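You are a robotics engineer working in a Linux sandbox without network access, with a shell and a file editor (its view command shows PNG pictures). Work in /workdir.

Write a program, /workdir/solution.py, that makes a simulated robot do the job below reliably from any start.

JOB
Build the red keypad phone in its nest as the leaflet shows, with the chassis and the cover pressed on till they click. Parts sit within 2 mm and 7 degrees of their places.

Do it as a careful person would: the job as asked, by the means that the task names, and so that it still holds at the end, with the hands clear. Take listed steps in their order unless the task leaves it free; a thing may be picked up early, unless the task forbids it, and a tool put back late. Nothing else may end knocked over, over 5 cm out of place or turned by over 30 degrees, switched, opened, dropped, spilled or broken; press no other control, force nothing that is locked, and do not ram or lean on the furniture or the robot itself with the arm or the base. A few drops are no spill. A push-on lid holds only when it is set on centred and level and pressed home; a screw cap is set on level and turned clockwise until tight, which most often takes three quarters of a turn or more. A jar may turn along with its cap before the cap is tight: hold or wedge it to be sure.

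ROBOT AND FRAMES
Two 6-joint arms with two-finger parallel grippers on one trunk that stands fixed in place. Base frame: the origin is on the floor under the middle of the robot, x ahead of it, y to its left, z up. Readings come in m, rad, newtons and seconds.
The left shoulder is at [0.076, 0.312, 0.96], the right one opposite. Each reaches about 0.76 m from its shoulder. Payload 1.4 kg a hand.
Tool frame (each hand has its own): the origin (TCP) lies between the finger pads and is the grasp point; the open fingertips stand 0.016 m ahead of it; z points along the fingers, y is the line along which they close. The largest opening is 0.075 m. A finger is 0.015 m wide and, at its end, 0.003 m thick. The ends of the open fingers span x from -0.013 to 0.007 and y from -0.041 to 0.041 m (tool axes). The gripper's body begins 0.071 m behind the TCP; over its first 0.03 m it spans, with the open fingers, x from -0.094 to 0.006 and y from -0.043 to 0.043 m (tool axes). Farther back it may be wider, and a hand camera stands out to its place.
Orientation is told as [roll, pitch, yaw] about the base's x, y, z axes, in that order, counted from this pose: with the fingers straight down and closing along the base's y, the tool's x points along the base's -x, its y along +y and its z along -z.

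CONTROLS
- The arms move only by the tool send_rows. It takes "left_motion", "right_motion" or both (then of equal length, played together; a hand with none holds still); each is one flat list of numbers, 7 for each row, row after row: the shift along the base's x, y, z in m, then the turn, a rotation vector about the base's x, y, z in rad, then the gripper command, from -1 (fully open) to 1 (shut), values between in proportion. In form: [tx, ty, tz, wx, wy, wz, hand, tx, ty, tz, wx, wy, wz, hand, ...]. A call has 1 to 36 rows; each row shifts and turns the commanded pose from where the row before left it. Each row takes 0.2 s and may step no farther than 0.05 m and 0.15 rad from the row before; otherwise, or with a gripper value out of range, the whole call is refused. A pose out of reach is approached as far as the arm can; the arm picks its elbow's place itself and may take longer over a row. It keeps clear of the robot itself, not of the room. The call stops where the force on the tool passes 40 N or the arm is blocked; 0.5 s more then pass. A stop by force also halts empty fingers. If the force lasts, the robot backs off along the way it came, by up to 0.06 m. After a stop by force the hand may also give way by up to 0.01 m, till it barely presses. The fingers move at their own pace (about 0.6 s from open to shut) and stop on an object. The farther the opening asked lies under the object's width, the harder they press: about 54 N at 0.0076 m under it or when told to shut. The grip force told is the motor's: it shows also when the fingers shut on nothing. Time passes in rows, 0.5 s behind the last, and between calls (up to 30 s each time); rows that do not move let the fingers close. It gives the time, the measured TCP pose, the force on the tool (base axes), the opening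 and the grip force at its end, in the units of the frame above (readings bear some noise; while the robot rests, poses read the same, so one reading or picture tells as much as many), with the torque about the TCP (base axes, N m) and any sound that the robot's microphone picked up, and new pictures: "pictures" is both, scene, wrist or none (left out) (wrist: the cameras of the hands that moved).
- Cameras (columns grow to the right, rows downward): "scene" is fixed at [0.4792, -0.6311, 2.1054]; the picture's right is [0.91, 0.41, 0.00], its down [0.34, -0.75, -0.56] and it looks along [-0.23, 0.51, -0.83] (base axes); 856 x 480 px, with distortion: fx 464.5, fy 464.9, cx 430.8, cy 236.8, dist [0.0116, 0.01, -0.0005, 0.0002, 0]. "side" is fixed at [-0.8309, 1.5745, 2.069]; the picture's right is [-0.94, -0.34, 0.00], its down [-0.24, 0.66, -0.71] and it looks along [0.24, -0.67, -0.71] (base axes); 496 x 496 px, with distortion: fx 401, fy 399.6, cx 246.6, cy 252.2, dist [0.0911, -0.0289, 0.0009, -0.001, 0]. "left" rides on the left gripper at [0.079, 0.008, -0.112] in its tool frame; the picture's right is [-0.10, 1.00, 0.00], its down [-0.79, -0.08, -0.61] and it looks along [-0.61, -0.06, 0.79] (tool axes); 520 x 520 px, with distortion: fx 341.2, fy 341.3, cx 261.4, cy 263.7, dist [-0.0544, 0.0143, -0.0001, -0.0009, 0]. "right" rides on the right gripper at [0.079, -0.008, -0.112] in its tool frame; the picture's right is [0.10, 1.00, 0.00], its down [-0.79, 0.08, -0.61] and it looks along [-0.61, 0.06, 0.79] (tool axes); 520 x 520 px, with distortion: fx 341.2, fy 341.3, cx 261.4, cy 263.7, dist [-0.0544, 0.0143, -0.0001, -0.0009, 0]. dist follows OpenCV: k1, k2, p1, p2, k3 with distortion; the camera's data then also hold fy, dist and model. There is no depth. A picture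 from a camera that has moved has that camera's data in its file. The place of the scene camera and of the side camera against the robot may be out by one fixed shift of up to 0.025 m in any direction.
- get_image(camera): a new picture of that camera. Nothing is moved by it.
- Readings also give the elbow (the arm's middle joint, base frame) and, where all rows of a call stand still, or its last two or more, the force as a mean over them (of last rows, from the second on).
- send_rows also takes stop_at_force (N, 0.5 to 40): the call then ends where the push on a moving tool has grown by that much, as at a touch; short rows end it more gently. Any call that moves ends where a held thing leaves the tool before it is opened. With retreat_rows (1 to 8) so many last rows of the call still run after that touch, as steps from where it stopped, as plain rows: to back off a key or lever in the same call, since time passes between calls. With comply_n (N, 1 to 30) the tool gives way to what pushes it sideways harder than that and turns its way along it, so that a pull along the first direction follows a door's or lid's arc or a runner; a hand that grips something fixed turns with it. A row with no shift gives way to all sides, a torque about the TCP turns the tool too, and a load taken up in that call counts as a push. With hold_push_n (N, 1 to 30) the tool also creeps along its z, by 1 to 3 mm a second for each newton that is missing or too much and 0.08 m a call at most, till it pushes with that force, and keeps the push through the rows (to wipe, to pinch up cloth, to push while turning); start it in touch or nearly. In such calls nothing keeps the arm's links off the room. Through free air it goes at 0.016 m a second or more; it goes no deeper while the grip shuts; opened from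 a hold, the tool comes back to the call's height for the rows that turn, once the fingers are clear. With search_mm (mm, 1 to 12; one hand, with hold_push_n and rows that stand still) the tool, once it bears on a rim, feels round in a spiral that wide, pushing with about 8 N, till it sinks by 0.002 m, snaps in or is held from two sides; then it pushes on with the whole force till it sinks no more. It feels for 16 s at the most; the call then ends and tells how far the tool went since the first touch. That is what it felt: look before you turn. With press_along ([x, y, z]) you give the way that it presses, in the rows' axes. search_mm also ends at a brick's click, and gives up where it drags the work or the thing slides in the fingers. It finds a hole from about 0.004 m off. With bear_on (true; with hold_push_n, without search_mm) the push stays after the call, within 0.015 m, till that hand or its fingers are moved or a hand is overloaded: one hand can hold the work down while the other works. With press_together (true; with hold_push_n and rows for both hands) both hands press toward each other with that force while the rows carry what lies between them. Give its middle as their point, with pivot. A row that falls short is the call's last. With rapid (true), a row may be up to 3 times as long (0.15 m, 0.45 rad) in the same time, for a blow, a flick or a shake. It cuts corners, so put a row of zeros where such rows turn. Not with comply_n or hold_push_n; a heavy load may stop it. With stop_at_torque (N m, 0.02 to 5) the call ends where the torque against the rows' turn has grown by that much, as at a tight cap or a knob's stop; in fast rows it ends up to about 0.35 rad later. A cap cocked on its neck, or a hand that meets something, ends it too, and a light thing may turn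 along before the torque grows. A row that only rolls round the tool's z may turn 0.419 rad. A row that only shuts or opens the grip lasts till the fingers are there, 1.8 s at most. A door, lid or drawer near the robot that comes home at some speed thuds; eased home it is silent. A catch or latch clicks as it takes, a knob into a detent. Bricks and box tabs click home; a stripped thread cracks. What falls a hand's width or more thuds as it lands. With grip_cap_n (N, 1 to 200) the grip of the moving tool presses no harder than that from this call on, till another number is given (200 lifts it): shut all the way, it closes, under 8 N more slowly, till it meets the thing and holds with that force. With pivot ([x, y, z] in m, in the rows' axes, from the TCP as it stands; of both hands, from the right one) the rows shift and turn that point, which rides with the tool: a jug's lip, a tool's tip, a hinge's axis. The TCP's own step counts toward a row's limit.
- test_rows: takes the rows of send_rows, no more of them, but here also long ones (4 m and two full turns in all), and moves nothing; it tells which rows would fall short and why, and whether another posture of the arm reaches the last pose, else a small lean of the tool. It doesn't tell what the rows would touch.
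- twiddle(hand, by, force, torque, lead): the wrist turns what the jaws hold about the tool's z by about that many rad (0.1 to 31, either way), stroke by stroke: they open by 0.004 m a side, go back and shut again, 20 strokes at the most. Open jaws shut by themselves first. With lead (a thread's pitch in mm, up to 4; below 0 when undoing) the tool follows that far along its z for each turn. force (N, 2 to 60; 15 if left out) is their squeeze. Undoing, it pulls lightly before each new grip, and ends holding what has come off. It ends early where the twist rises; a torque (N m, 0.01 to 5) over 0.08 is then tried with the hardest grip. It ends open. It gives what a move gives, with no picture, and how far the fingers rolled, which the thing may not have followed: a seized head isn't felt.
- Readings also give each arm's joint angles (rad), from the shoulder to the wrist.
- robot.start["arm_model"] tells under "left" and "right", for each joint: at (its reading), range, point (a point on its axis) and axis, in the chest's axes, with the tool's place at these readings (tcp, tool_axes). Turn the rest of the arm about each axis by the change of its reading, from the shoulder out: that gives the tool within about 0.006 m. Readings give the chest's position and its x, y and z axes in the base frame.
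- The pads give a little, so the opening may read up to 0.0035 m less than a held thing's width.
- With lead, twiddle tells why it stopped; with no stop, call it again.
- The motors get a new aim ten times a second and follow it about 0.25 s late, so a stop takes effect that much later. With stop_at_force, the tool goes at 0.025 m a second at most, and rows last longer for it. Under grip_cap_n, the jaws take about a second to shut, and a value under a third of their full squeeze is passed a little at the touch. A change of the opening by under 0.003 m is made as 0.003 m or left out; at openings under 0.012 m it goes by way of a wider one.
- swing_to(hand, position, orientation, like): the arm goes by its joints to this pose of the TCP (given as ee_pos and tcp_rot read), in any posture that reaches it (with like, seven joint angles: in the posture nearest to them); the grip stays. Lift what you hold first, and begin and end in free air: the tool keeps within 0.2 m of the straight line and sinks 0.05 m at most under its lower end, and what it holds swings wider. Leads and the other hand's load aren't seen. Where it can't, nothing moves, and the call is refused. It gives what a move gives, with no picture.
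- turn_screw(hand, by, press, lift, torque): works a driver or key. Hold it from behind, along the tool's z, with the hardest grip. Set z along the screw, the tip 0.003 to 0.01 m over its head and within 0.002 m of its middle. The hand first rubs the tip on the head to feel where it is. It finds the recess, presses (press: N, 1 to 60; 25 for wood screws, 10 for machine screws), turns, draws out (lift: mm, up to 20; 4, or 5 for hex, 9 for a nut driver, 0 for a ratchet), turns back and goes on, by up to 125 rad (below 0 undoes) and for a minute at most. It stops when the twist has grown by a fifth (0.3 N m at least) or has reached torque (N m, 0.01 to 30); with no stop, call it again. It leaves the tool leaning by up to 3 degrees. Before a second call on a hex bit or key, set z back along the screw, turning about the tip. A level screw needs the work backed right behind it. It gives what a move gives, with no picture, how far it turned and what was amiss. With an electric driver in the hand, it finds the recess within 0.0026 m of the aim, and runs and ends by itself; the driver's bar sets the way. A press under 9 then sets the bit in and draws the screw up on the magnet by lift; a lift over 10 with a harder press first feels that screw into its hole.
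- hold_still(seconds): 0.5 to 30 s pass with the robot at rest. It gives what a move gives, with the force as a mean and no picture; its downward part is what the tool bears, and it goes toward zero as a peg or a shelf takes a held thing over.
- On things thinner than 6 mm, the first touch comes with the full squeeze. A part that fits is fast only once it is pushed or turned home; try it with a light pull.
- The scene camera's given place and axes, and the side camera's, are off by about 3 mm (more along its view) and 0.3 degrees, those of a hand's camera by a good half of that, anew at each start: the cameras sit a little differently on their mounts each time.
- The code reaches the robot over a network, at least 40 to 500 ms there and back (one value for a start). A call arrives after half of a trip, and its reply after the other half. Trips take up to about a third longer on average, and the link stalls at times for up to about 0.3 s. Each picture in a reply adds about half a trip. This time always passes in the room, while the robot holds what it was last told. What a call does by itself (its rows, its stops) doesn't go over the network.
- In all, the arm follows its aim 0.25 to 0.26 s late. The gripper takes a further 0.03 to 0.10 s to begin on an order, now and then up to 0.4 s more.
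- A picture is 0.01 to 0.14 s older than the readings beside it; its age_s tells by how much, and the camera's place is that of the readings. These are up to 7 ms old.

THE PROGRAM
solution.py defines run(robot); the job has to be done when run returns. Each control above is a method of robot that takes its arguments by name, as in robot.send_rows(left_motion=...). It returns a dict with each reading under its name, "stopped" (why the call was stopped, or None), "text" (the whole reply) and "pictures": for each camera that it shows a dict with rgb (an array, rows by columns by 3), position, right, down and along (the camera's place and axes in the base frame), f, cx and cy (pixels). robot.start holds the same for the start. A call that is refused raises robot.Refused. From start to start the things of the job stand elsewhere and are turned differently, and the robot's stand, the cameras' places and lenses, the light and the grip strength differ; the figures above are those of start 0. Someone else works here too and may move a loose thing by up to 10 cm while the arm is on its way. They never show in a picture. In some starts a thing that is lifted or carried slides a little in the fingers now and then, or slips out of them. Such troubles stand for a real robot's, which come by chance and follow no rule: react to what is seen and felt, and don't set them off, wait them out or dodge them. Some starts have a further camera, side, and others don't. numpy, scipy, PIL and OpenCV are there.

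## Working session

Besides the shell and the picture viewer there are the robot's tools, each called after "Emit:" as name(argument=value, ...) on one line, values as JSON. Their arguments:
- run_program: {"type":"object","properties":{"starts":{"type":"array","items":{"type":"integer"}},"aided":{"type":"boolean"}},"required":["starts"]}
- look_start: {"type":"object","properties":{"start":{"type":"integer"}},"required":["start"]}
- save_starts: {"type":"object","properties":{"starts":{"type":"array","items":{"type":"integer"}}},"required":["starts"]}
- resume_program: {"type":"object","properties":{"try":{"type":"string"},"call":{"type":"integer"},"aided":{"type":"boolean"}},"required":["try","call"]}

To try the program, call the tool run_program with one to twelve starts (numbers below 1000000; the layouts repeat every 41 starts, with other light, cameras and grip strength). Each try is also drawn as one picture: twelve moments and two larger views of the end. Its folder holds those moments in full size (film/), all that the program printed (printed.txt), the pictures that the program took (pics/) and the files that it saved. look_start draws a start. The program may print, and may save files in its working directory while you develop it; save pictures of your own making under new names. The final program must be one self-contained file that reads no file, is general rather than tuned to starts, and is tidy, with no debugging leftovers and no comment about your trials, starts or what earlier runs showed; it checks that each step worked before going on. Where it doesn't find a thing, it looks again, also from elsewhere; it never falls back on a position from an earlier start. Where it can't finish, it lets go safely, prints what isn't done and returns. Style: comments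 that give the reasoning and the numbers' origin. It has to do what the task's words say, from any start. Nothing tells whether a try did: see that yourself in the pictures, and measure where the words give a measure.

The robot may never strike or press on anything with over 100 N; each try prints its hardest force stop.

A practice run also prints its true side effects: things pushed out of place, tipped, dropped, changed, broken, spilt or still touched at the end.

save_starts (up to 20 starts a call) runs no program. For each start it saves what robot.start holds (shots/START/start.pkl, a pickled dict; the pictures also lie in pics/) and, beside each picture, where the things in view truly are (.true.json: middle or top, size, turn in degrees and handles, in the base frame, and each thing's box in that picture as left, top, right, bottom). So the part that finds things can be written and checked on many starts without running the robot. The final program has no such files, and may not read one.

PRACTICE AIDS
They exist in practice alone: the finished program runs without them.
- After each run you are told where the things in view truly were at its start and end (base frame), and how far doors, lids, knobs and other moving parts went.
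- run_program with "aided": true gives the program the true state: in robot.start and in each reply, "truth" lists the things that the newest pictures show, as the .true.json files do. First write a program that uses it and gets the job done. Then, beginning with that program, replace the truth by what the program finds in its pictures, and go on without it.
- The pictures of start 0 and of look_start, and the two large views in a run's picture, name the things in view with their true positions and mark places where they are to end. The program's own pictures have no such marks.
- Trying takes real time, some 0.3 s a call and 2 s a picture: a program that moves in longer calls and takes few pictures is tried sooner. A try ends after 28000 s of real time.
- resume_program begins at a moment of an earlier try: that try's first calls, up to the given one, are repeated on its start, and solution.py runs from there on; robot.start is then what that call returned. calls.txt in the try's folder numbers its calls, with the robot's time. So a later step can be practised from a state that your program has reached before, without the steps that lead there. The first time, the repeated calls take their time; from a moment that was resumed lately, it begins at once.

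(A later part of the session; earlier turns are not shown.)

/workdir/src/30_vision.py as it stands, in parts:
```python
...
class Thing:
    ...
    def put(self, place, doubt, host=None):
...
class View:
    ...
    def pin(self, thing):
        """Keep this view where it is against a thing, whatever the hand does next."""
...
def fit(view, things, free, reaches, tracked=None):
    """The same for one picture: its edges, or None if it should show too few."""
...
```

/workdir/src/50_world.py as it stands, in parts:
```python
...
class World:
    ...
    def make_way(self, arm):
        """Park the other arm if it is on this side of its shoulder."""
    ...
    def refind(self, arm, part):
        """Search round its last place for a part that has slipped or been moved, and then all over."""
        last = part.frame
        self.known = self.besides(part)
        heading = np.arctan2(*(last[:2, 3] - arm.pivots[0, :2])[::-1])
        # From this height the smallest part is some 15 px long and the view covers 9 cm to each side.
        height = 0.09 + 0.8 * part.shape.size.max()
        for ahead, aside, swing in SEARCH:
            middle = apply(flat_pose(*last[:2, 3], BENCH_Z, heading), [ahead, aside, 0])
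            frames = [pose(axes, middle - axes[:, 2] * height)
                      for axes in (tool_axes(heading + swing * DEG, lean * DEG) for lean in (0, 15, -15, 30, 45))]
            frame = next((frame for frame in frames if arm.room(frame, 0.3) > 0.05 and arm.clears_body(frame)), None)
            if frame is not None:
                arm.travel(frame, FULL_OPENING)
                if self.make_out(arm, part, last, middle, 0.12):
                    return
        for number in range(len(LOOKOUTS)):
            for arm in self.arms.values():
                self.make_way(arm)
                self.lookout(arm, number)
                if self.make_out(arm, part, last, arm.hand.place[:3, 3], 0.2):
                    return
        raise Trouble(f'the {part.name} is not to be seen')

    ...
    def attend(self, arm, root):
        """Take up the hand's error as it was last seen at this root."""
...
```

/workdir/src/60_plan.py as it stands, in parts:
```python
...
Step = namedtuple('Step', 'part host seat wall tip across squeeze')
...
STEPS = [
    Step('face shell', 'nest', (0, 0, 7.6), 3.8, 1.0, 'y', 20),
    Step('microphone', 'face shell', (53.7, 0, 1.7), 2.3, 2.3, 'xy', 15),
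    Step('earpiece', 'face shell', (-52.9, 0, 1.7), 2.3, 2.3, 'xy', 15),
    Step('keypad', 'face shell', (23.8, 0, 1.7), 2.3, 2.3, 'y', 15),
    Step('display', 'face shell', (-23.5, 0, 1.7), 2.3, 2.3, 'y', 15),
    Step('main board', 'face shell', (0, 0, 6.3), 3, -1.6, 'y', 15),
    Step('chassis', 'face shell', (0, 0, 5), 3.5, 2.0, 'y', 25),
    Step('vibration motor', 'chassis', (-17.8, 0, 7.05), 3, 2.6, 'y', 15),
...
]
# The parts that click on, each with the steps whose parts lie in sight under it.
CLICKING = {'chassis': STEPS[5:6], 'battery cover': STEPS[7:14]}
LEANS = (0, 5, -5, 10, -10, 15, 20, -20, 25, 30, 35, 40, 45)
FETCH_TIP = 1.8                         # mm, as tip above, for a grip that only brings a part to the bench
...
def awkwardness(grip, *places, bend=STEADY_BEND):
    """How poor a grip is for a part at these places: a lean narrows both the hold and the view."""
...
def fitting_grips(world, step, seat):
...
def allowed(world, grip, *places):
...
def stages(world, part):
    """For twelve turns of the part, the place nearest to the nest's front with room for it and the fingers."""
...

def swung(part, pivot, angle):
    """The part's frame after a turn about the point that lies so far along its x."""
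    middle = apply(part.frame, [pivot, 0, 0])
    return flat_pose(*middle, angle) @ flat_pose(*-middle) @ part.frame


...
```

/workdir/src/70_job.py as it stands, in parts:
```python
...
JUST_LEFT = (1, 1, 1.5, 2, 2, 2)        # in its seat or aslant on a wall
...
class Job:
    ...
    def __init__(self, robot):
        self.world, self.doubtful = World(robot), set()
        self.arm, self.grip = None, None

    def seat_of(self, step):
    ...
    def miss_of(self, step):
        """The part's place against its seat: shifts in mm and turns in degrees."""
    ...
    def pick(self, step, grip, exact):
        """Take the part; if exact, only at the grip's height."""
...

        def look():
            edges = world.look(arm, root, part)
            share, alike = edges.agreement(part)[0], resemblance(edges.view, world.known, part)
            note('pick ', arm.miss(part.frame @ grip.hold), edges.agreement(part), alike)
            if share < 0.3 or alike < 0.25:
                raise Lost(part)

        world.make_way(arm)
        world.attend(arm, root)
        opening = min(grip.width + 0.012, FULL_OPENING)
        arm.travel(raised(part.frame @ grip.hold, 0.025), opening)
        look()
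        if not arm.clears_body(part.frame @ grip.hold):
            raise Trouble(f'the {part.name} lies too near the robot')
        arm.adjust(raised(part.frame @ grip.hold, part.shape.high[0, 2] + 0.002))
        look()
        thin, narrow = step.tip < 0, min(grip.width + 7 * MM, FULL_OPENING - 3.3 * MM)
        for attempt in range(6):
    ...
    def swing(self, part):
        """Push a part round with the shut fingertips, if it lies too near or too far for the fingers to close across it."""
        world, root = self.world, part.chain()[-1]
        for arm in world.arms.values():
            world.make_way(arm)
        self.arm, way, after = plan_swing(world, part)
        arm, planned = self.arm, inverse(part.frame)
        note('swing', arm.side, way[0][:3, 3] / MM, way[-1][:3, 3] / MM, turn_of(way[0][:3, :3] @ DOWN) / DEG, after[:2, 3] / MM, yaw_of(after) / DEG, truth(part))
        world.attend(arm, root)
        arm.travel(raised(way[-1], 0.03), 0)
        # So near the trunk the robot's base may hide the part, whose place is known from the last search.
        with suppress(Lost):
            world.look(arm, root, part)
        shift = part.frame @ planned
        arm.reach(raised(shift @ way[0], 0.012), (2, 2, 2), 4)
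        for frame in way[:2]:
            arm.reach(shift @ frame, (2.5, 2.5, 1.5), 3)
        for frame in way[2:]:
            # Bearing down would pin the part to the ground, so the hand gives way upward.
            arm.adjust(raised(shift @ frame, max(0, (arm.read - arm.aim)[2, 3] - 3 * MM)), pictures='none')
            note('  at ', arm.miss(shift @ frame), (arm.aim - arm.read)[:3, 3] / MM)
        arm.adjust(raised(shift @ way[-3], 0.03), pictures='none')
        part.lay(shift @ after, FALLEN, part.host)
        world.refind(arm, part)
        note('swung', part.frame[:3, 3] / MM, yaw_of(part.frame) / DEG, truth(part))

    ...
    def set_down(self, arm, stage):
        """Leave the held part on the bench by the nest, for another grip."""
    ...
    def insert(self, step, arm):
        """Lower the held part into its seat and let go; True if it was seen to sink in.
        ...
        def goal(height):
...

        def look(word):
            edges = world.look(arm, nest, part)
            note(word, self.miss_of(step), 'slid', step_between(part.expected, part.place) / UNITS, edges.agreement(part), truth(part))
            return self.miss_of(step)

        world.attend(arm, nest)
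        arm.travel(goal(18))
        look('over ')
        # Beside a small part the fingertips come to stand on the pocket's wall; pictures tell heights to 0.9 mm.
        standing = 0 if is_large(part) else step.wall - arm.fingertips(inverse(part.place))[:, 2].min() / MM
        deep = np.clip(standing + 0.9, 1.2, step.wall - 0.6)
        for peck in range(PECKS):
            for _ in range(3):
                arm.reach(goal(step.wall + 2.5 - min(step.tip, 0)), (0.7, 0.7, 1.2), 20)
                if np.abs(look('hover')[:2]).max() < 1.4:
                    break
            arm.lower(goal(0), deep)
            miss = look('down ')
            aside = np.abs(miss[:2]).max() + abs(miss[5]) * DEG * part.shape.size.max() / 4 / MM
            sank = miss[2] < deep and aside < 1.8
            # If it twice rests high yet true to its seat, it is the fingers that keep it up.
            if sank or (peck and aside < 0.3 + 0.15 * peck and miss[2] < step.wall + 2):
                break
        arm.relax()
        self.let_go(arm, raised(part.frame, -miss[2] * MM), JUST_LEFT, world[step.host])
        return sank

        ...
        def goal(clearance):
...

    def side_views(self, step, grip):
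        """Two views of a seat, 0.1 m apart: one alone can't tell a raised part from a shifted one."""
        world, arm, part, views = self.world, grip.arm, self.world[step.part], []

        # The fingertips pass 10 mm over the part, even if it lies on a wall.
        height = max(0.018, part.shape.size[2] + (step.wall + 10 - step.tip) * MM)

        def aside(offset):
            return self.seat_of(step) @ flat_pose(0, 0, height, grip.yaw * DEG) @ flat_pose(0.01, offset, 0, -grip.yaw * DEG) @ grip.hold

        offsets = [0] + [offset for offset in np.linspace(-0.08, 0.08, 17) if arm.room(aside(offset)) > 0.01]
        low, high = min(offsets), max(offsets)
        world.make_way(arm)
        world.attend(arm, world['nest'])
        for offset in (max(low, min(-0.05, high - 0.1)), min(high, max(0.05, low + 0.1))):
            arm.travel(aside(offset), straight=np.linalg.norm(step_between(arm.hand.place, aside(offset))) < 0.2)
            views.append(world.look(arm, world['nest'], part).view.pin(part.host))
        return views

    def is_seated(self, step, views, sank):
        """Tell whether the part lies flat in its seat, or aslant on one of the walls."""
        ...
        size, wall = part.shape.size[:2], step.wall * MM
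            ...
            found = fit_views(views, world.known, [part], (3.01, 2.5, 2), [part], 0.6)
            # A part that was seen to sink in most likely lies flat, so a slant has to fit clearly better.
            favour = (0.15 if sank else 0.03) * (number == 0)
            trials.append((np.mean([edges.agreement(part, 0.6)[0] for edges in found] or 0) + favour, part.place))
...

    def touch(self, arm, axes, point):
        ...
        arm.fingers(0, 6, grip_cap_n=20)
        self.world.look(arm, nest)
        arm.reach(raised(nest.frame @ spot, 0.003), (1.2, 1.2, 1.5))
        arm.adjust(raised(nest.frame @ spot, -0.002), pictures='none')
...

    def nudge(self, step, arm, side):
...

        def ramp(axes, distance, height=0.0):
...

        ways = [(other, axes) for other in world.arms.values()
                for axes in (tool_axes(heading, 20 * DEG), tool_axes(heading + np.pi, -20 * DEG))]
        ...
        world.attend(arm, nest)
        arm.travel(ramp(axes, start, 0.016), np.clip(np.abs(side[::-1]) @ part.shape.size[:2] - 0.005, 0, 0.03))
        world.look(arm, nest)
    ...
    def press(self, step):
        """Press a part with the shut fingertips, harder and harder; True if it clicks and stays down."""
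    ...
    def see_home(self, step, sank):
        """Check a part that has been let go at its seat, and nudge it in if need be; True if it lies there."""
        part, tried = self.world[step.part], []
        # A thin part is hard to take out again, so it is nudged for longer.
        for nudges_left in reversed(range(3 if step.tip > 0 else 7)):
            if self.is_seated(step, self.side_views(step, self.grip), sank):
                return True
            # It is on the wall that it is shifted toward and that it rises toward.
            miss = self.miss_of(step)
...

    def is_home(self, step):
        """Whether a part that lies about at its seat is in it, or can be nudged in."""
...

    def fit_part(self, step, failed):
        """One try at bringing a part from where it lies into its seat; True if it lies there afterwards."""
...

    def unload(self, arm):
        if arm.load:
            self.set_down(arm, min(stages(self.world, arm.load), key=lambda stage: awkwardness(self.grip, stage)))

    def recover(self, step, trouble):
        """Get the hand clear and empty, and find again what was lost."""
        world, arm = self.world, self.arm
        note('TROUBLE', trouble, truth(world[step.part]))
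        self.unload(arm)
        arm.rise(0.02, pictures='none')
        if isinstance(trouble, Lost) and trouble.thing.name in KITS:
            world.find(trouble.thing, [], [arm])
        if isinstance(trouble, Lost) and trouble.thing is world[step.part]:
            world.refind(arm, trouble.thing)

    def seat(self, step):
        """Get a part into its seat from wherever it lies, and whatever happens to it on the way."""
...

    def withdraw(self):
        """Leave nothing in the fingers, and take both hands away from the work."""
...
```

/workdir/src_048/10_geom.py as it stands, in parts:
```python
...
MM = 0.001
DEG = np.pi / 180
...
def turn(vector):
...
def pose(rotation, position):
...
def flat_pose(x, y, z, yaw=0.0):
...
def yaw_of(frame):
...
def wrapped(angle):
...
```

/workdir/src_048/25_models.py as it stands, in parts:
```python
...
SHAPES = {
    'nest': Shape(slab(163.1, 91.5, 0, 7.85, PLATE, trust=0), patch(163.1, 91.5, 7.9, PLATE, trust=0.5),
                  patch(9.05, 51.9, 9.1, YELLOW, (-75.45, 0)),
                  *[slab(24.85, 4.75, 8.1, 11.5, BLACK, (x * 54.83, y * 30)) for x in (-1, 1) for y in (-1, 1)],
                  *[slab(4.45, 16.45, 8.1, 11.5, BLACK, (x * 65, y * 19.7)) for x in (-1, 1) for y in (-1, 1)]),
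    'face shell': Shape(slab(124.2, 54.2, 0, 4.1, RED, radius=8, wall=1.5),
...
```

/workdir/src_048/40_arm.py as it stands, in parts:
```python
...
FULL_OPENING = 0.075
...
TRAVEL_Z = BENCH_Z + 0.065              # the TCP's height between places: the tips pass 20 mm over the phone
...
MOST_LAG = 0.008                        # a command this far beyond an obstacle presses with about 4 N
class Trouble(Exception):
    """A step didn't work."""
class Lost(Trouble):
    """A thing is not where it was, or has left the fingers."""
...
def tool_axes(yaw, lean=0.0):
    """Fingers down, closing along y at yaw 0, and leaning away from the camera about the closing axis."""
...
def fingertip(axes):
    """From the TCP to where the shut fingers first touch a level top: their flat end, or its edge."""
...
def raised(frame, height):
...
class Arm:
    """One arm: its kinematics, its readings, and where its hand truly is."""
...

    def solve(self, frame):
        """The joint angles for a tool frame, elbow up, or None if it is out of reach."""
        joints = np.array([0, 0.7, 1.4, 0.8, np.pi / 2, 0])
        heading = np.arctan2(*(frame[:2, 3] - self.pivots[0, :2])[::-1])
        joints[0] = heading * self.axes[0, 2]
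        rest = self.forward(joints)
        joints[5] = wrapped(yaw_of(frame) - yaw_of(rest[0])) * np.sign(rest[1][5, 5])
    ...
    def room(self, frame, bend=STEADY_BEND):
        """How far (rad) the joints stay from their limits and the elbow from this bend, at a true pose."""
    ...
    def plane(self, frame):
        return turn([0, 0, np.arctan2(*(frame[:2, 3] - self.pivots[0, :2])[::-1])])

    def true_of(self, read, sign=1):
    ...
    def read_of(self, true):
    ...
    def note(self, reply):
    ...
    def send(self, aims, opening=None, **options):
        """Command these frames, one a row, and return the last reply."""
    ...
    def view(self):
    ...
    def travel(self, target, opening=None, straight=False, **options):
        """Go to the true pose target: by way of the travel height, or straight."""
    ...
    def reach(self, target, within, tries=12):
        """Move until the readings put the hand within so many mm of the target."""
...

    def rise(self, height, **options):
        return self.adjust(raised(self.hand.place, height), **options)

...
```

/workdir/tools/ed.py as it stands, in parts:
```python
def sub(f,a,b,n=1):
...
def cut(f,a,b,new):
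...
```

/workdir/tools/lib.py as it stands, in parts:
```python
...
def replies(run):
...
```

```bash
cd /workdir && cat tools/lib.py | head -50; cat > /tmp/b.py <<'E'
import sys; sys.path.insert(0,'/workdir/tools')
from lib import *
import pickle
class R: pass
r=R(); r.start=pickle.load(open('/workdir/runs/048_start133/start.pkl','rb'))
arm=Arm(r,'right')
for x in (.384,.434,.484):
  for y in (-.145,-.09,-.04,.01,.06,.11,.165):
    out=[]
    heading=np.arctan2(y-arm.pivots[0,1],x-arm.pivots[0,0])
    for sw in (-60,60):
      got=None
      for share,lean in product((1,.75,.5,0),(10,0,20,30,40)):
        axes=tool_axes(heading+share*sw*DEG,lean*DEG)
        f=pose(axes,np.array([x,y,.759+.022])-fingertip(axes))
        if arm.room(f,0.3)>0.05 and arm.room(raised(f,max(0,TRAVEL_Z+.005-f[2,3])),0.2)>0.02: got=(share*sw,lean); break
      out.append(got)
    print(x,y,out)
E
python /tmp/b.py; grep -h '] grip' runs/048*/log.txt | awk '{print $3,$4,$5,$6}' | sort | uniq -c | sort -k1nr | head -40
```

```text
import pickle,sys,glob,json,time; sys.path.insert(0,'/workdir/tools')
for f in sorted(glob.glob('/workdir/src/[1-8]*.py')): exec(compile(open(f).read(),f,'exec'))
np.set_printoptions(precision=2,suppress=True,linewidth=200)
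def note(*a): pass
def record(*a): pass
def truths(s):
    T={}
    for f in glob.glob(f'/workdir/shots/{s%41}/pics/*.true.json'):
        for t in json.load(open(f))['things']: T[t['name']]=t
    return T
def draw(v,e,sc=2,crop=None):
    im=cv2.resize(v.rgb[...,::-1],None,fx=sc,fy=sc,interpolation=cv2.INTER_CUBIC)
    if e is not None:
        u=v.pixels(e.in_camera()); r=e.misses()
        for a,b,w,t in zip(u,r,e.weight,e.trust):
            c=(0,255,0) if abs(b)<1 and w>.25*t else ((255,0,255) if w>.25*t else (255,255,0))
            cv2.circle(im,tuple((((a+.5)*sc-.5)*8).astype(int)),4+sc*2,c,-1,cv2.LINE_AA,3)
    if crop: im=im[crop[1]*sc:crop[3]*sc,crop[0]*sc:crop[2]*sc]
    return np.ascontiguousarray(im[::-1,::-1])
def sheet(name,ims,n):
    ims=list(ims)
    while len(ims)%n: ims.append(ims[0]*0)
    cv2.imwrite('/workdir/view/'+name,np.vstack([np.hstack(ims[i:i+n]) for i in range(0,len(ims),n)]))
def replies(run):
    out=[]
    with open(glob.glob(f'/workdir/runs/{run}*')[0]+'/replies.pkl','rb') as f:
        while True:
            try: out.append(pickle.load(f))
            except EOFError: return out
class Fake:
    def __init__(s,st): s.start=st
def fresh(run): return World(Fake(pickle.load(open(glob.glob(f'/workdir/runs/{run}*')[0]+'/start.pkl','rb'))))
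_h={}; exec(open('/workdir/dev/hooks.py').read().replace('np.set_printoptions','#'),{**globals()},_h); load_state=_h['load_state']
def look_at(run,n,W=None):
    W=W or fresh(run); L=pickle.load(open(glob.glob(f'/workdir/runs/{run}*')[0]+f'/looks/{n:03d}.pkl','rb')); load_state(W,L['state'])
    arm=W.arms[L['side']]; pic=dict(L['pic']); pic['rgb']=cv2.imdecode(pic['rgb'],1)
    v=View(pic,arm.camera,L['opening']); v.cast=arm.cast; v.read=L['read']
    return W,arm,v,L
def truth(part): return ''
0.384 -0.145 [(-60, 10), (60, 10)]
0.384 -0.09 [(-60, 10), (60, 10)]
0.384 -0.04 [(-60, 10), (60, 10)]
0.384 0.01 [(-60, 10), (60, 10)]
0.384 0.06 [(-60, 10), (60, 10)]
0.384 0.11 [(-60, 10), (60, 10)]
0.384 0.165 [(-60, 30), (60, 30)]
0.434 -0.145 [(-60, 10), (60, 10)]
0.434 -0.09 [(-60, 10), (60, 10)]
0.434 -0.04 [(-60, 10), (60, 10)]
0.434 0.01 [(-60, 10), (60, 10)]
0.434 0.06 [(-60, 10), (60, 10)]
0.434 0.11 [(-60, 30), (60, 30)]
0.434 0.165 [(-45.0, 40), (45.0, 40)]
0.484 -0.145 [(-60, 10), (60, 10)]
0.484 -0.09 [(-60, 10), (60, 10)]
0.484 -0.04 [(-60, 10), (60, 10)]
0.484 0.01 [(-60, 10), (60, 10)]
0.484 0.06 [(-60, 30), (60, 30)]
0.484 0.11 [(-45.0, 40), (45.0, 40)]
0.484 0.165 [(-30.0, 40), (30.0, 40)]
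     44 right 180 0 direct
     33 left 0 0 direct
     24 left 0 5 direct
     15 right 180 5 direct
      6 left 90 15 direct
      6 right 90 5 direct
      5 left 0 15 direct
      5 left 90 5 direct
      4 left 0 0 staged
      4 left 0 10 direct
      4 left 180 0 staged
      4 right 0 0 staged
      4 right 180 10 direct
      4 right 90 10 direct
      3 right 180 15 direct
      2 left 90 10 direct
      2 right 180 0 staged
      2 right 90 15 direct
      2 right 90 15 staged
      2 right 90 20 staged
      1 left 0 -5 direct
      1 left 180 -10 staged
      1 left 180 -5 staged
      1 left 90 0 direct
      1 left 90 0 staged
      1 right 180 20 direct
      1 right 90 0 direct
      1 right 90 25 direct
      1 right 90 25 staged
      1 right 90 30 staged
```

```bash
cd /workdir && for s in 133 144; do awk '/=== step 12 /,/=== step 13/' runs/048_start$s/log.txt | grep -v -E 'make out|  at ' | sed -E 's/slid \[[^]]*\]//' | cut -c1-190; done; awk '/=== step 13 /,/=== step 14/' runs/048_start144/log.txt | cut -c1-190
```

```text
[851|180|1495] === step 12 test card
[853|180|1508] grip right 90 25 direct
[854|181|1513] pick  [-1.7 -4.4 31.4] (0.91 131) 0.96
[855|182|1516] pick  [ 3.8  1.0 -1.5] (0.82 103) 0.76
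[862|183|1525] pick  [-4.0  0.9 -2.1] (0.84 96) 0.75
[868|184|1533] pick  [-1.4 -0.3 -1.5] (0.71 100) 0.77
[871|185|1536] pick  [-0.2 -0.5 -0.6] (0.72 100) 0.77
[872|186|1539] held  [-0.1  1.1  1.0  1.1 -0.6  0.5] slant 0.28 (1 50) opening -0.90 14.80 T[598 -236 10 y-91 t4]
[876|188|1556] hover [ 0.4 -0.8  6.7  1.1 -0.6  0.2] [ 1.1 -0.3 -0.1]  T[487 61 26 y-89 t3]
[894|189|1575] hover [-0.2 -0.2  8.2 -0.0  0.0 -0.4] [0.2 0.2 1.5]  T[488 62 28 y-90 t3]
[898|191|1586] rest  [-0.3  3.9  0.3  4.1 -0.5 -0.9] lift 1.17 [9.2 8.7 6.5 9.1 5.2] 0.82 T[488 62 22 y-90 t4]
[923|193|1638] ramp [-1  0] left [ 0.3 -0.6  0.4] T[488 62 22 y-90 t4]
[937|195|1664] rest  [-0.0  3.6  0.4  4.2 -0.6 -1.3] lift 1.32 [8.5 8.5 6.3 8.3 3.8] 0.80 T[487 62 22 y-91 t4]
[952|197|1702] ramp [1 0] right [-0.4  0.9  0.4] T[487 62 22 y-91 t4]
[963|199|1721] rest  [-0.3  3.4  0.4  4.3 -0.3 -0.4] lift 1.22 [9.2 8.0 7.0 9.0 5.3] 0.81 T[487 62 22 y-91 t4]
[980|201|1761] ramp [-1  0] left [0.1 0.1 0.0] T[487 62 22 y-91 t4]
[992|203|1787] rest  [-0.3  3.2  0.5  4.8 -0.6 -1.2] lift 1.54 [9.2 9.3 8.9 9.4 5.3] 0.82 T[488 62 22 y-91 t4]
[1006|205|1825] ramp [1 0] right [-0.4 -0.1  0.3] T[487 63 22 y-90 t4]
[1016|207|1846] rest  [-0.5  2.7  0.4  4.0 -0.1  0.3] lift 1.20 [9.2 8.5 6.5 8.9 5.9] 0.83 T[487 63 22 y-89 t4]
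[1026|209|1878] ramp [-1  0] left [-0.4 -0.6 -0.2] T[487 63 22 y-89 t4]
[1039|211|1906] rest  [-0.4  2.7  0.4  4.0 -0.3  0.3] lift 1.18 [9.5 7.6 6.8 9.1 5.6] 0.81 T[487 62 22 y-89 t4]
[1048|213|1936] ramp [-1  0] left [ 0.7 -0.8  0.2] T[487 62 22 y-89 t4]
[1061|215|1964] rest  [-0.1  1.7  0.4  4.1 -0.6 -1.8] lift 1.29 [9.0 7.9 6.1 8.5 7.1] 0.81 T[486 62 22 y-92 t4]
[1061|215|1964] === step 13 small battery
[679|162|1247] === step 12 test card
[681|162|1261] grip right 90 15 direct
[682|163|1265] pick  [ 3.2 -3.4 27.9] (0.93 135) 0.95
[683|164|1268] pick  [-0.7  0.4  0.6] (0.93 141) 0.93
[696|165|1283] pick  [ 0.8  1.0 -0.2] (0.94 140) 0.91
[697|166|1286] held  [ 0.1  2.0  1.0  2.1  0.1 -0.3] slant 0.57 (1 61) opening -0.80 10.20 T[578 -196 10 y-81 t1]
[701|168|1302] hover [ 0.3 -0.5  4.8  2.4 -0.0  0.3] [ 1.1 -0.3 -1.4]  T[434 62 26 y-88 t2]
[730|169|1332] hover [-1.1 -0.7  7.4 -0.4  0.1  0.1] [0.6 1.1 1.3]  T[434 63 28 y-89 t4]
[744|170|1347] hover [ 0.0 -0.2  7.0  0.3  0.2 -0.0] [ 0.2 -0.1  0.9]  T[434 62 28 y-89 t4]
[748|172|1359] rest  [ 0.0 -0.2 -0.1 -0.4 -1.0 -0.1] lift 0.06 [9.4 8.8 8.5 8.9 8.2] 0.94 T[434 62 22 y-89 t0]
[748|172|1359] === step 13 small battery
[748|172|1359] === step 13 small battery
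[749|172|1359] grip right 180 10 direct
[750|173|1379] pick  [-1.8 -2.5 28.1] (0.97 114) 0.98
[751|174|1381] pick  [0.3 1.4 6.6] (0.92 75) 0.98
[761|175|1392] pick  [ 1.4  0.5 -1.0] (0.9 72) 0.97
[762|176|1394] held  [-1.7 -0.1  1.1  0.2  0.5 -0.2] slant 0 (0.87 46) opening -0.90 16.30 T[491 -87 10 y-82 t0]
[763|177|1398] over  [-4.9  2.7 22.3  0.3  1.6  0.3] slid [ 0.0 -0.1  0.0 -0.2  0.3  0.2] (0.95 81) T[437 36 41 y-89 t1]
[774|178|1416] hover [-1.9 -0.6  6.7  0.3 -0.1  0.1] slid [-0.0 -0.1  0.0  0.0  0.1  0.0] (0.71 42) T[433 33 26 y-89 t0]
[779|179|1423] hover [ 0.5  0.2  5.7 -0.0  0.4 -0.1] slid [ 0.0 -0.1  0.0 -0.0  0.5  0.1] (0.79 48) T[434 31 25 y-89 t0]
[790|180|1436] down  [ 1.0  0.7  1.2  0.0  0.2 -0.4] slid [ 0.0 -0.1  0.0 -0.0  0.5  0.1] (0.88 61) T[435 30 21 y-89 t1]
[795|182|1448] rest  [ 1.3  0.0  0.6  0.4 -1.2  0.6] lift 0.95 [8.8 8.2 5.2 6.5 7.2] 0.77 T[434 31 19 y-88 t4]
[795|182|1448] === step 14 battery cover
```

```bash
cd /workdir && cat > /tmp/a.py <<'E'
import sys; sys.path.insert(0,'/workdir/tools')
from lib import *
last=None
for n,name,kw,o in replies('048_start144')[740:]:
    T={t['name']:t for t in o.get('truth') or []}
    if not o.get('truth'): continue
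    s=' | '.join(f"{k[:6]} {np.round(np.array(T[k]['centre'])*1e3)} y{T[k]['yaw']:.0f} t{T[k].get('tilt',0)}" for k in ('test card','small battery','battery cover') if k in T)
    if s!=last: print(n,s)
    last=s
E
python /tmp/a.py; awk '/=== step 14 /,0' runs/048_start144/log.txt | cut -c1-190; grep -A1 -h 'start 144' /dev/null
```

```text
741 test c [433.  61. 766.] y-89 t4 | small  [492. -87. 753.] y-81 t0 | batter [ 539. -313.  744.] y176 t0
742 test c [434.  62. 769.] y-89 t4 | small  [492. -87. 753.] y-81 t0 | batter [ 539. -313.  744.] y176 t0
745 test c [434.  62. 762.] y-89 t0 | small  [492. -87. 753.] y-81 t0 | batter [ 539. -313.  744.] y176 t0
762 test c [434.  62. 762.] y-89 t0 | small  [491. -87. 753.] y-82 t0 | batter [ 539. -313.  744.] y176 t0
763 test c [434.  62. 762.] y-89 t0 | small  [437.  36. 785.] y-89 t1 | batter [ 539. -313.  744.] y176 t0
764 test c [434.  62. 762.] y-89 t0 | small  [432.  32. 765.] y-89 t0 | batter [ 539. -313.  744.] y176 t0
765 test c [434.  62. 762.] y-89 t0 | small  [432.  30. 765.] y-89 t1 | batter [ 539. -313.  744.] y176 t0
766 test c [434.  62. 762.] y-89 t0 | small  [432.  31. 765.] y-89 t1 | batter [ 539. -313.  744.] y176 t0
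767 test c [434.  62. 762.] y-89 t0 | small  [433.  31. 766.] y-89 t1 | batter [ 539. -313.  744.] y176 t0
768 test c [434.  62. 762.] y-89 t0 | small  [432.  32. 764.] y-89 t1 | batter [ 539. -313.  744.] y176 t0
769 test c [434.  62. 762.] y-89 t0 | small  [433.  32. 766.] y-89 t1 | batter [ 539. -313.  744.] y176 t0
770 test c [434.  62. 762.] y-89 t0 | small  [432.  32. 766.] y-89 t1 | batter [ 539. -313.  744.] y176 t0
771 test c [434.  62. 762.] y-89 t0 | small  [433.  32. 766.] y-89 t1 | batter [ 539. -313.  744.] y176 t0
772 test c [434.  62. 762.] y-89 t0 | small  [432.  31. 765.] y-89 t1 | batter [ 539. -313.  744.] y176 t0
773 test c [434.  62. 762.] y-89 t0 | small  [433.  33. 769.] y-89 t0 | batter [ 539. -313.  744.] y176 t0
775 test c [434.  62. 762.] y-89 t0 | small  [434.  33. 770.] y-89 t0 | batter [ 539. -313.  744.] y176 t0
776 test c [434.  62. 762.] y-89 t0 | small  [434.  33. 769.] y-89 t0 | batter [ 539. -313.  744.] y176 t0
777 test c [434.  62. 762.] y-89 t0 | small  [432.  31. 767.] y-89 t1 | batter [ 539. -313.  744.] y176 t0
778 test c [434.  62. 762.] y-89 t0 | small  [434.  31. 769.] y-89 t1 | batter [ 539. -313.  744.] y176 t0
779 test c [434.  62. 762.] y-89 t0 | small  [434.  31. 769.] y-89 t0 | batter [ 539. -313.  744.] y176 t0
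780 test c [434.  62. 762.] y-89 t0 | small  [435.  31. 769.] y-89 t0 | batter [ 539. -313.  744.] y176 t0
781 test c [434.  62. 762.] y-89 t0 | small  [436.  31. 769.] y-89 t0 | batter [ 539. -313.  744.] y176 t0
783 test c [434.  62. 762.] y-89 t0 | small  [434.  30. 766.] y-89 t1 | batter [ 539. -313.  744.] y176 t0
784 test c [434.  62. 762.] y-89 t0 | small  [435.  30. 765.] y-89 t1 | batter [ 539. -313.  744.] y176 t0
785 test c [434.  62. 762.] y-89 t0 | small  [435.  30. 764.] y-89 t1 | batter [ 539. -313.  744.] y176 t0
787 test c [434.  62. 762.] y-89 t0 | small  [435.  30. 764.] y-89 t0 | batter [ 539. -313.  744.] y176 t0
789 test c [434.  62. 762.] y-89 t0 | small  [435.  30. 764.] y-89 t1 | batter [ 539. -313.  744.] y176 t0
792 test c [434.  62. 762.] y-89 t0 | small  [434.  31. 763.] y-88 t4 | batter [ 539. -313.  744.] y176 t0
812 test c [434.  62. 762.] y-89 t0 | small  [434.  31. 763.] y-88 t4 | batter [435.  58. 787.] y-89 t0
813 test c [434.  62. 762.] y-89 t0 | small  [434.  31. 763.] y-88 t4 | batter [433.  60. 769.] y-89 t0
814 test c [434.  62. 762.] y-89 t0 | small  [434.  31. 763.] y-88 t4 | batter [433.  59. 768.] y-89 t0
816 test c [434.  62. 762.] y-89 t0 | small  [434.  31. 763.] y-88 t4 | batter [433.  59. 770.] y-89 t0
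817 test c [434.  62. 762.] y-89 t0 | small  [434.  31. 763.] y-88 t4 | batter [433.  60. 771.] y-90 t0
818 test c [434.  62. 762.] y-89 t0 | small  [434.  31. 763.] y-88 t4 | batter [433.  60. 769.] y-90 t1
819 test c [434.  62. 762.] y-89 t0 | small  [434.  31. 763.] y-88 t4 | batter [433.  60. 768.] y-90 t1
820 test c [434.  62. 762.] y-89 t0 | small  [434.  31. 763.] y-88 t4 | batter [433.  59. 768.] y-90 t1
821 test c [434.  62. 762.] y-89 t0 | small  [434.  31. 763.] y-88 t4 | batter [432.  59. 769.] y-89 t1
822 test c [434.  62. 762.] y-89 t0 | small  [434.  31. 763.] y-88 t4 | batter [433.  60. 771.] y-89 t0
824 test c [434.  62. 762.] y-89 t0 | small  [434.  31. 763.] y-88 t4 | batter [433.  61. 772.] y-89 t0
825 test c [434.  62. 762.] y-89 t0 | small  [434.  31. 763.] y-88 t4 | batter [434.  61. 772.] y-89 t0
826 test c [434.  62. 762.] y-89 t0 | small  [434.  31. 763.] y-88 t4 | batter [434.  61. 771.] y-89 t0
827 test c [434.  62. 762.] y-89 t0 | small  [434.  31. 763.] y-88 t4 | batter [433.  61. 772.] y-90 t1
828 test c [434.  62. 762.] y-89 t0 | small  [434.  31. 763.] y-88 t4 | batter [433.  61. 771.] y-90 t1
829 test c [434.  62. 762.] y-89 t0 | small  [434.  31. 763.] y-88 t4 | batter [434.  62. 770.] y-90 t0
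830 test c [434.  62. 762.] y-89 t0 | small  [434.  31. 763.] y-88 t4 | batter [433.  61. 768.] y-90 t0
831 test c [434.  62. 762.] y-89 t0 | small  [434.  31. 763.] y-88 t4 | batter [432.  62. 767.] y-90 t1
833 test c [430.  64. 763.] y-96 t5 | small  [434.  33. 762.] y-89 t0 | batter [434.  60. 771.] y-90 t0
834 test c [430.  64. 763.] y-96 t5 | small  [434.  33. 762.] y-89 t0 | batter [434.  60. 775.] y-90 t0
836 test c [430.  64. 763.] y-96 t5 | small  [434.  33. 762.] y-89 t0 | batter [434.  60. 773.] y-90 t0
839 test c [430.  64. 763.] y-96 t5 | small  [434.  33. 762.] y-89 t0 | batter [434.  59. 771.] y-90 t1
840 test c [430.  64. 763.] y-96 t5 | small  [434.  33. 762.] y-89 t0 | batter [434.  60. 771.] y-90 t1
843 test c [430.  64. 763.] y-96 t5 | small  [434.  33. 762.] y-89 t0 | batter [433.  58. 766.] y-90 t1
846 test c [430.  64. 763.] y-96 t5 | small  [434.  33. 762.] y-89 t0 | batter [433.  58. 765.] y-90 t1
856 test c [431.  64. 763.] y-96 t5 | small  [435.  33. 762.] y-89 t0 | batter [434.  58. 765.] y-90 t1
857 test c [431.  64. 763.] y-96 t5 | small  [435.  33. 762.] y-89 t0 | batter [435.  58. 764.] y-89 t1
862 test c [431.  64. 763.] y-96 t5 | small  [435.  33. 762.] y-89 t0 | batter [434.  58. 765.] y-90 t1
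869 test c [431.  64. 763.] y-96 t5 | small  [435.  33. 762.] y-89 t0 | batter [435.  58. 765.] y-90 t1
870 test c [431.  63. 763.] y-96 t4 | small  [435.  33. 762.] y-89 t0 | batter [435.  61. 764.] y-90 t0
871 test c [431.  63. 763.] y-96 t4 | small  [435.  33. 762.] y-89 t0 | batter [434.  61. 763.] y-90 t0
872 test c [431.  63. 763.] y-96 t4 | small  [435.  33. 762.] y-89 t0 | batter [434.  60. 763.] y-89 t0
[795|182|1448] === step 14 battery cover
[796|182|1448] grip right 180 15 direct
[797|183|1466] pick  [ 5.9  1.3 31.9] (0.97 109) 0.85
[798|184|1468] pick  [-2.4  0.1 11.1] (0.95 109) 0.84
[810|185|1483] pick  [ 0.9 -0.1 -0.5] (0.87 94) 0.81
[811|186|1485] held  [-1.0  0.1  0.7  0.1  0.3 -0.0] slant 0 (0.91 91) opening -0.60 23.80 T[539 -313 0 y176 t0]
[812|187|1491] over  [ 1.2  0.8 21.0  0.5 -0.1  0.3] slid [ 0.1 -0.0 -0.0  0.4  0.0  0.1] (0.89 86) T[435 58 42 y-89 t0]
[823|188|1515] hover [-0.2 -0.4  5.1  0.5 -0.3  0.5] slid [ 0.1  0.0 -0.0  1.0 -0.1  0.1] (0.9 85) T[433 60 26 y-89 t0]
[832|189|1532] down  [-2.0 -1.6  0.6 -0.9  0.2  0.1] slid [-0.0  0.0 -0.0  0.4  0.0  0.1] (0.94 92) T[432 62 22 y-90 t1]
[842|190|1546] hover [-0.2  0.2  5.1 -0.2 -0.1  0.1] slid [ 0.0 -0.0 -0.0  0.3  0.1  0.1] (0.8 73) T[434 60 26 y-90 t1]
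[844|191|1559] down  [ 1.6 -1.0  0.4 -0.3 -0.2 -0.1] slid [-0.1  0.0 -0.0  0.1  0.1  0.0] (0.82 81) T[433 58 21 y-90 t1]
[849|193|1578] rest  [ 1.5 -0.7 -0.7  0.4  0.7  0.0] lift -0.13 [9.0 4.6 7.1 5.6 5.3] 0.80 T[433 58 20 y-90 t1]
[854|194|1604] touch [-0.8 -0.3 -0.9]
[855|194|1606] push  6.90 16.00
[856|194|1608] push  11.90 32.00
[857|194|1609] push  15.80 48.00
[858|194|1611] push  20.70 64.00
[859|194|1613] push  24.40 80.00
[860|194|1614] push  29.00 95.90
[861|194|1616] push  31.00 104.90
[862|194|1617]    reply: stopped in row 3 (right hand): the arm was blocked (hand on something outside); the commanded pose is now the measured one
[862|194|1617] push  inf -4.40
[868|195|1628] touch [ 0.4 -0.2  0.2]
[869|195|1630] push  6.10 16.00
[870|195|1631] push  8.20 32.00
[871|195|1633]    reply: heard: snap
[871|195|1633] push  13.80 48.00
[873|195|1636] pressed {'snap'} T[434 58 20 y-90 t1]
[873|195|1636] === step 15 end
```

```bash
cd /workdir && cat > /tmp/e.py <<'E'
from ed import *
A='src/40_arm.py'; J='src/70_job.py'; P='src/60_plan.py'; W='src/50_world.py'
sub(A,"""    def solve(self, frame):
""","""    def heading(self, frame):
        \"\"\"The way that the arm points, seen from above, when its hand is at this frame.\"\"\"
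        return np.arctan2(*(frame[:2, 3] - self.pivots[0, :2])[::-1])

    def solve(self, frame):
""")
sub(A,"""        heading = np.arctan2(*(frame[:2, 3] - self.pivots[0, :2])[::-1])
        joints[0] = heading * self.axes[0, 2]
""","""        joints[0] = self.heading(frame) * self.axes[0, 2]
""")
sub(A,"""        return turn([0, 0, np.arctan2(*(frame[:2, 3] - self.pivots[0, :2])[::-1])])
""","""        return turn([0, 0, self.heading(frame)])
""")
sub(W,"""        heading = np.arctan2(*(last[:2, 3] - arm.pivots[0, :2])[::-1])
""","""        heading = arm.heading(last)
""")
sub(A,"""    def rise(self, height, **options):
""","""    def stir(self, target):
        \"\"\"Bear down and circle about the true pose target, till what is held has sunk to it over a snug fit.

        Friction holds the hand still against the first 7 to 12 mm of command, so the circles
        widen till it truly goes round by 2 mm. They narrow again at the end, which frees the joints.
        \"\"\"
        def circle(radii, angles):
            middle = raised(self.read_of(target), self.miss(target)[2] * MM - MOST_LAG)
            self.send([flat_pose(radius * np.cos(angle), radius * np.sin(angle), 0) @ middle
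                       for radius, angle in np.broadcast(radii, angles)], pictures='none')

        wide, angles = 5 * MM, np.arange(-5, 1) * np.pi / 6
        while self.miss(target)[2] > 0.4 and angles[-1] < 9 * np.pi:
            last, angles = self.read, angles + np.pi
            circle(wide, angles)
            went = np.linalg.norm((self.read - last)[:2, 3]) / 2
            note('  stir', wide / MM, went / MM, self.miss(target), np.array(self.reply[self.side + '_force']))
            wide = min(wide + np.clip(2 * MM - went, -MM, 1.5 * MM), 12 * MM)
        if angles[-1] > 0:
            circle(np.linspace(wide - 2 * MM, 0, 18), angles[-1] + np.arange(1, 19) * np.pi / 6)
            self.strain = np.zeros(6)

    def rise(self, height, **options):
""")
sub(P,"""Step('chassis', 'face shell', (0, 0, 5), 3.5, 2.0, 'y', 25)""","""Step('chassis', 'face shell', (0, 0, 5), 2.8, 2.0, 'y', 25)""")
sub(P,"""# The parts that click on, each with the steps whose parts lie in sight under it.
CLICKING = {'chassis': STEPS[5:6], 'battery cover': STEPS[7:14]}
""","""CLICKING = ('chassis', 'battery cover')
# The steps whose parts lie in sight until this part covers them.
COVERED = {'main board': STEPS[1:5], 'chassis': STEPS[5:6], 'battery cover': STEPS[7:14]}
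""")
sub(P,"""def swung(part, pivot, angle):
""","""def outlook(arm, spot, swing):
    \"\"\"The hand's pose with its fingertips at a spot, turned as far as this from the arm's heading if it reaches.\"\"\"
    turns = [tool_axes(arm.heading(spot) + share * swing, lean * DEG)
             for share, lean in product((1, 0.75, 0.5, 0), (10, 20, 30, 40))]
    frames = [pose(axes, spot[:3, 3] - fingertip(axes)) for axes in turns]
    return next((frame for frame in frames if arm.room(raised(frame, max(0, TRAVEL_Z - frame[2, 3])), 0.3) > 0.05), frames[-1])


def swung(part, pivot, angle):
""")
sub(J,"""        self.arm, self.grip = None, None
""","""        self.arm, self.grip = self.world.arms['right'], None
""")
sub(J,"""            if share < 0.3 or alike < 0.25:
                raise Lost(part)

        world.make_way(arm)""","""            # Fingers close beside a small part hide most of its edges, but not its colour.
            if alike < (0.25 if share > 0.3 else 0.6):
                raise Lost(part)

        world.make_way(arm)""")
sub(J,"""        look('over ')
""","""        look('over ')
        arm.reach(goal(11), (1.5, 1.5, 3), 3)
""")
sub(J,"""            miss = look('down ')
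            aside = np.abs(miss[:2]).max() + abs(miss[5]) * DEG * part.shape.size.max() / 4 / MM
            sank = miss[2] < deep and aside < 1.8
""","""            # The chassis clears the corners of the board by 0.3 mm only.
            if step.part == 'chassis':
                arm.stir(goal(0))
            miss = look('down ')
            aside = np.abs(miss[:2]).max() + abs(miss[5]) * DEG * part.shape.size.max() / 4 / MM
            # Nothing stops the cover from sinking a little off its place, where it wouldn't click.
            sank = miss[2] < deep and aside < (1.1 + 0.15 * peck if step.part == 'battery cover' else 1.8)
""")
cut(J,"    def side_views(self, step, grip):","    def is_seated(","""    def side_views(self, step, part):
        \"\"\"Two views of a seat, a third of a turn apart: one alone can't tell a raised part from a shifted one.\"\"\"
        world, arm, views = self.world, self.arm, []
        # The fingertips pass 10 mm over the part, even if it lies on a wall.
        spot = raised(self.seat_of(step), max(0.02, SHAPES[step.part].size[2] + (step.wall + 10) * MM))
        world.make_way(arm)
        world.attend(arm, world['nest'])
        frames = [outlook(arm, spot, swing * DEG) for swing in (-60, 60)]
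        for frame in sorted(frames, key=lambda frame: abs(wrapped(yaw_of(frame) - yaw_of(arm.read)))):
            arm.travel(frame, FULL_OPENING)
            views.append(world.look(arm, world['nest'], part).view.pin(world[step.host]))
        return views

""")
sub(J,"favour = (0.15 if sank else 0.03) * (number == 0)","favour = (0.05 if sank else 0.02) * (number == 0)")
sub(J,"so a slant has to fit clearly better.","so a slant has to fit a little better.")
sub(J,"""        self.world.look(arm, nest)
        arm.reach(raised(nest.frame @ spot, 0.003)""","""        with suppress(Lost):
            self.world.look(arm, nest)
        arm.reach(raised(nest.frame @ spot, 0.003)""")
cut(J,"        ways = [(other, axes) for other in world.arms.values()","        world.make_way(arm)\n        world.attend(arm, nest)\n        arm.travel(ramp(","""        # Toward the robot that lean is often out of reach; there the slanting backs of the shut fingers serve.
        wide = np.clip(np.abs(side[::-1]) @ part.shape.size[:2] - 0.005, 0, 0.03)
        ramps = [(0, 20, wide), (180, -20, wide)] + [(askew, -25, 0) for askew in (25, -25, 40, -40)]
        ways = [(other, tool_axes(heading + yaw * DEG, lean * DEG), opening)
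                for (yaw, lean, opening), other in product(ramps, (arm, *world.arms.values()))]
        way = next((way for way in ways if min(way[0].room(ramp(way[1], *at), 0.4) for at in ((start, 0.045), (0, 0))) > 0.03), None)
        if way is None:
            return False
        arm, axes, opening = way
""")
sub(J,"arm.travel(ramp(axes, start, 0.016), np.clip(np.abs(side[::-1]) @ part.shape.size[:2] - 0.005, 0, 0.03))","arm.travel(ramp(axes, start, 0.016), opening)")
sub(J,"""        # A thin part is hard to take out again, so it is nudged for longer.
        for nudges_left in reversed(range(3 if step.tip > 0 else 7)):
            if self.is_seated(step, self.side_views(step, self.grip), sank):
                return True
""","""        # A thin part is hard to take out again, so it is nudged for longer; what sits over the phone is set on anew.
        for nudges_left in reversed(range(1 if step.part in CLICKING else 3 if step.tip > 0 else 7)):
            if self.is_seated(step, self.side_views(step, part), sank):
                return True
""")
cut(J,"    def is_home(self, step):","    def fit_part(","""    def choose_grip(self, step, place):
        \"\"\"Settle on the best grip for the part at this place on the phone.\"\"\"
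        self.grip = next((grip for grip in fitting_grips(self.world, step, place) if allowed(self.world, grip, place)), self.grip)
        self.arm = self.grip.arm

    def is_home(self, step):
        \"\"\"Whether a part that lies about at its seat is in it, or can be nudged in.\"\"\"
        miss = self.miss_of(step)
        if np.abs(miss[:2]).max() > 4 or abs(miss[5]) > 15:
            return False
        self.choose_grip(step, self.seat_of(step))
        return self.see_home(step, sank=False)

""")
cut(J,"    def unload(self, arm):","    def recover(","""    def unload(self, arm):
        if arm.load:
            places = sorted(stages(self.world, arm.load), key=lambda stage: awkwardness(self.grip, stage))
            self.set_down(arm, next((stage for stage in places if allowed(self.world, self.grip, stage)), places[0]))

    def take_off(self, step):
        \"\"\"Bring a part from the phone to the bench, unless it has fallen there already.\"\"\"
        if np.abs(self.miss_of(step)[:2]).max() < 45:
            self.choose_grip(step, self.world[step.part].frame)
            self.pick(step, self.grip, exact=True)
            self.unload(self.arm)
        return True

""")
cut(J,"    def seat(self, step):","    def withdraw(","""    def persist(self, step, action):
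        \"\"\"Repeat an action till it succeeds, whatever happens to the part; it is told if the part's place is news.\"\"\"
        trouble = None
        for attempt in range(10):
            try:
                if trouble:
                    self.recover(step, trouble)
                news, trouble = attempt == 0 or isinstance(trouble, Lost), None
                if action(news):
                    return
            except Trouble as new_trouble:
                if trouble and not isinstance(new_trouble, Lost):
                    raise
                trouble = new_trouble
        raise trouble or Trouble(f'the {step.part} does not go into its seat')

    def seat(self, step):
        \"\"\"Get a part into its seat from wherever it lies. One that has slipped over it may well have fallen in.\"\"\"
        failed = []
        self.persist(step, lambda news: news and self.is_home(step) or self.fit_part(step, failed))

    def check_under(self, step):
        \"\"\"Look once more at the parts that this one will cover, and see to any that doesn't lie flat.\"\"\"
        suspects = [under for under in COVERED[step.part] if under.part not in self.doubtful]
        with suppress(Lost):
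            views = self.side_views(step, None)
            for under in list(suspects):
                with suppress(Lost):
                    if self.is_seated(under, views, sank=True):
                        suspects.remove(under)
        for under in suspects:
            note('suspect', under.part)
            self.world[under.part].put(flat_pose(*np.array(under.seat) * MM), JUST_LEFT, self.world[under.host])
            self.seat(under)

    def assemble(self, step):
        \"\"\"Do one step of the leaflet. What won't stay pressed on comes off again, and the parts under it are seen to.\"\"\"
        part = self.world[step.part]
        for tries_left in reversed(range(4)):
            if step.part in COVERED:
                self.check_under(step)
            self.seat(step)
            if step.part not in CLICKING or self.press(step):
                return
            if tries_left:
                part.put(part.place, JUST_LEFT, part.host)
                self.persist(step, lambda news: self.take_off(step))
                self.doubtful -= {under.part for under in COVERED[step.part]}
        raise Trouble(f'the {step.part} does not click home')

""")
E
PYTHONPATH=tools:$PYTHONPATH python /tmp/e.py && sed -n '/def nudge/,/def press/p' src/70_job.py
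```

```text
    def nudge(self, step, arm, side):
        """Push a part that lies aslant on a wall off it; side (x, y) tells which. False if out of reach.

        A fingertip on its top would slide sooner than the part, and an upright finger would stop
        at the wall. Leaning, the fingers' flat ends make a ramp that reaches over the wall.
        """
        world, part, nest = self.world, self.world[step.part], self.world['nest']
        half, heading = np.abs(side) @ part.shape.size[:2] / 2, np.arctan2(-side[1], -side[0])
        # The ramp's foot goes 2 mm lower than the raised edge, so the ramp meets it 5.5 mm ahead.
        level = part.shape.high[0, 2] + (step.wall - 2) * MM
        start = half + (max(0, self.miss_of(step)[:2] @ side) + 8) * MM

        def ramp(axes, distance, height=0.0):
            return self.seat_of(step) @ pose(axes, [*np.multiply(side, distance), level + height] - fingertip(axes))

        # Toward the robot that lean is often out of reach; there the slanting backs of the shut fingers serve.
        wide = np.clip(np.abs(side[::-1]) @ part.shape.size[:2] - 0.005, 0, 0.03)
        ramps = [(0, 20, wide), (180, -20, wide)] + [(askew, -25, 0) for askew in (25, -25, 40, -40)]
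        ways = [(other, tool_axes(heading + yaw * DEG, lean * DEG), opening)
                for (yaw, lean, opening), other in product(ramps, (arm, *world.arms.values()))]
        way = next((way for way in ways if min(way[0].room(ramp(way[1], *at), 0.4) for at in ((start, 0.045), (0, 0))) > 0.03), None)
        if way is None:
            return False
        arm, axes, opening = way
        world.make_way(arm)
        world.attend(arm, nest)
        arm.travel(ramp(axes, start, 0.016), opening)
        world.look(arm, nest)
        arm.reach(ramp(axes, start, 0.004), (1.5, 1.5, 1.5))
        arm.fingers(None, 1)
        world.look(arm, nest)
        arm.reach(ramp(axes, start), (1.2, 0.9, 0.7), 20)
        note('ramp', np.array(side), arm.side, arm.miss(ramp(axes, start)), truth(part))
        for _ in range(12):
            arm.creep(ramp(axes, half - 0.002))
            note('  at ', step_between(ramp(axes, half), arm.hand.place)[3:] / DEG, arm.miss(ramp(axes, half)), np.array(arm.reply[arm.side + '_force']))
            if abs(arm.miss(ramp(axes, half - 0.002))[0]) < 3:
                break
        arm.relax()
        arm.adjust(ramp(axes, start, 0.005), pictures='none')
        arm.rise(0.018, pictures='none')
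        return True

    def press(self, step):
```

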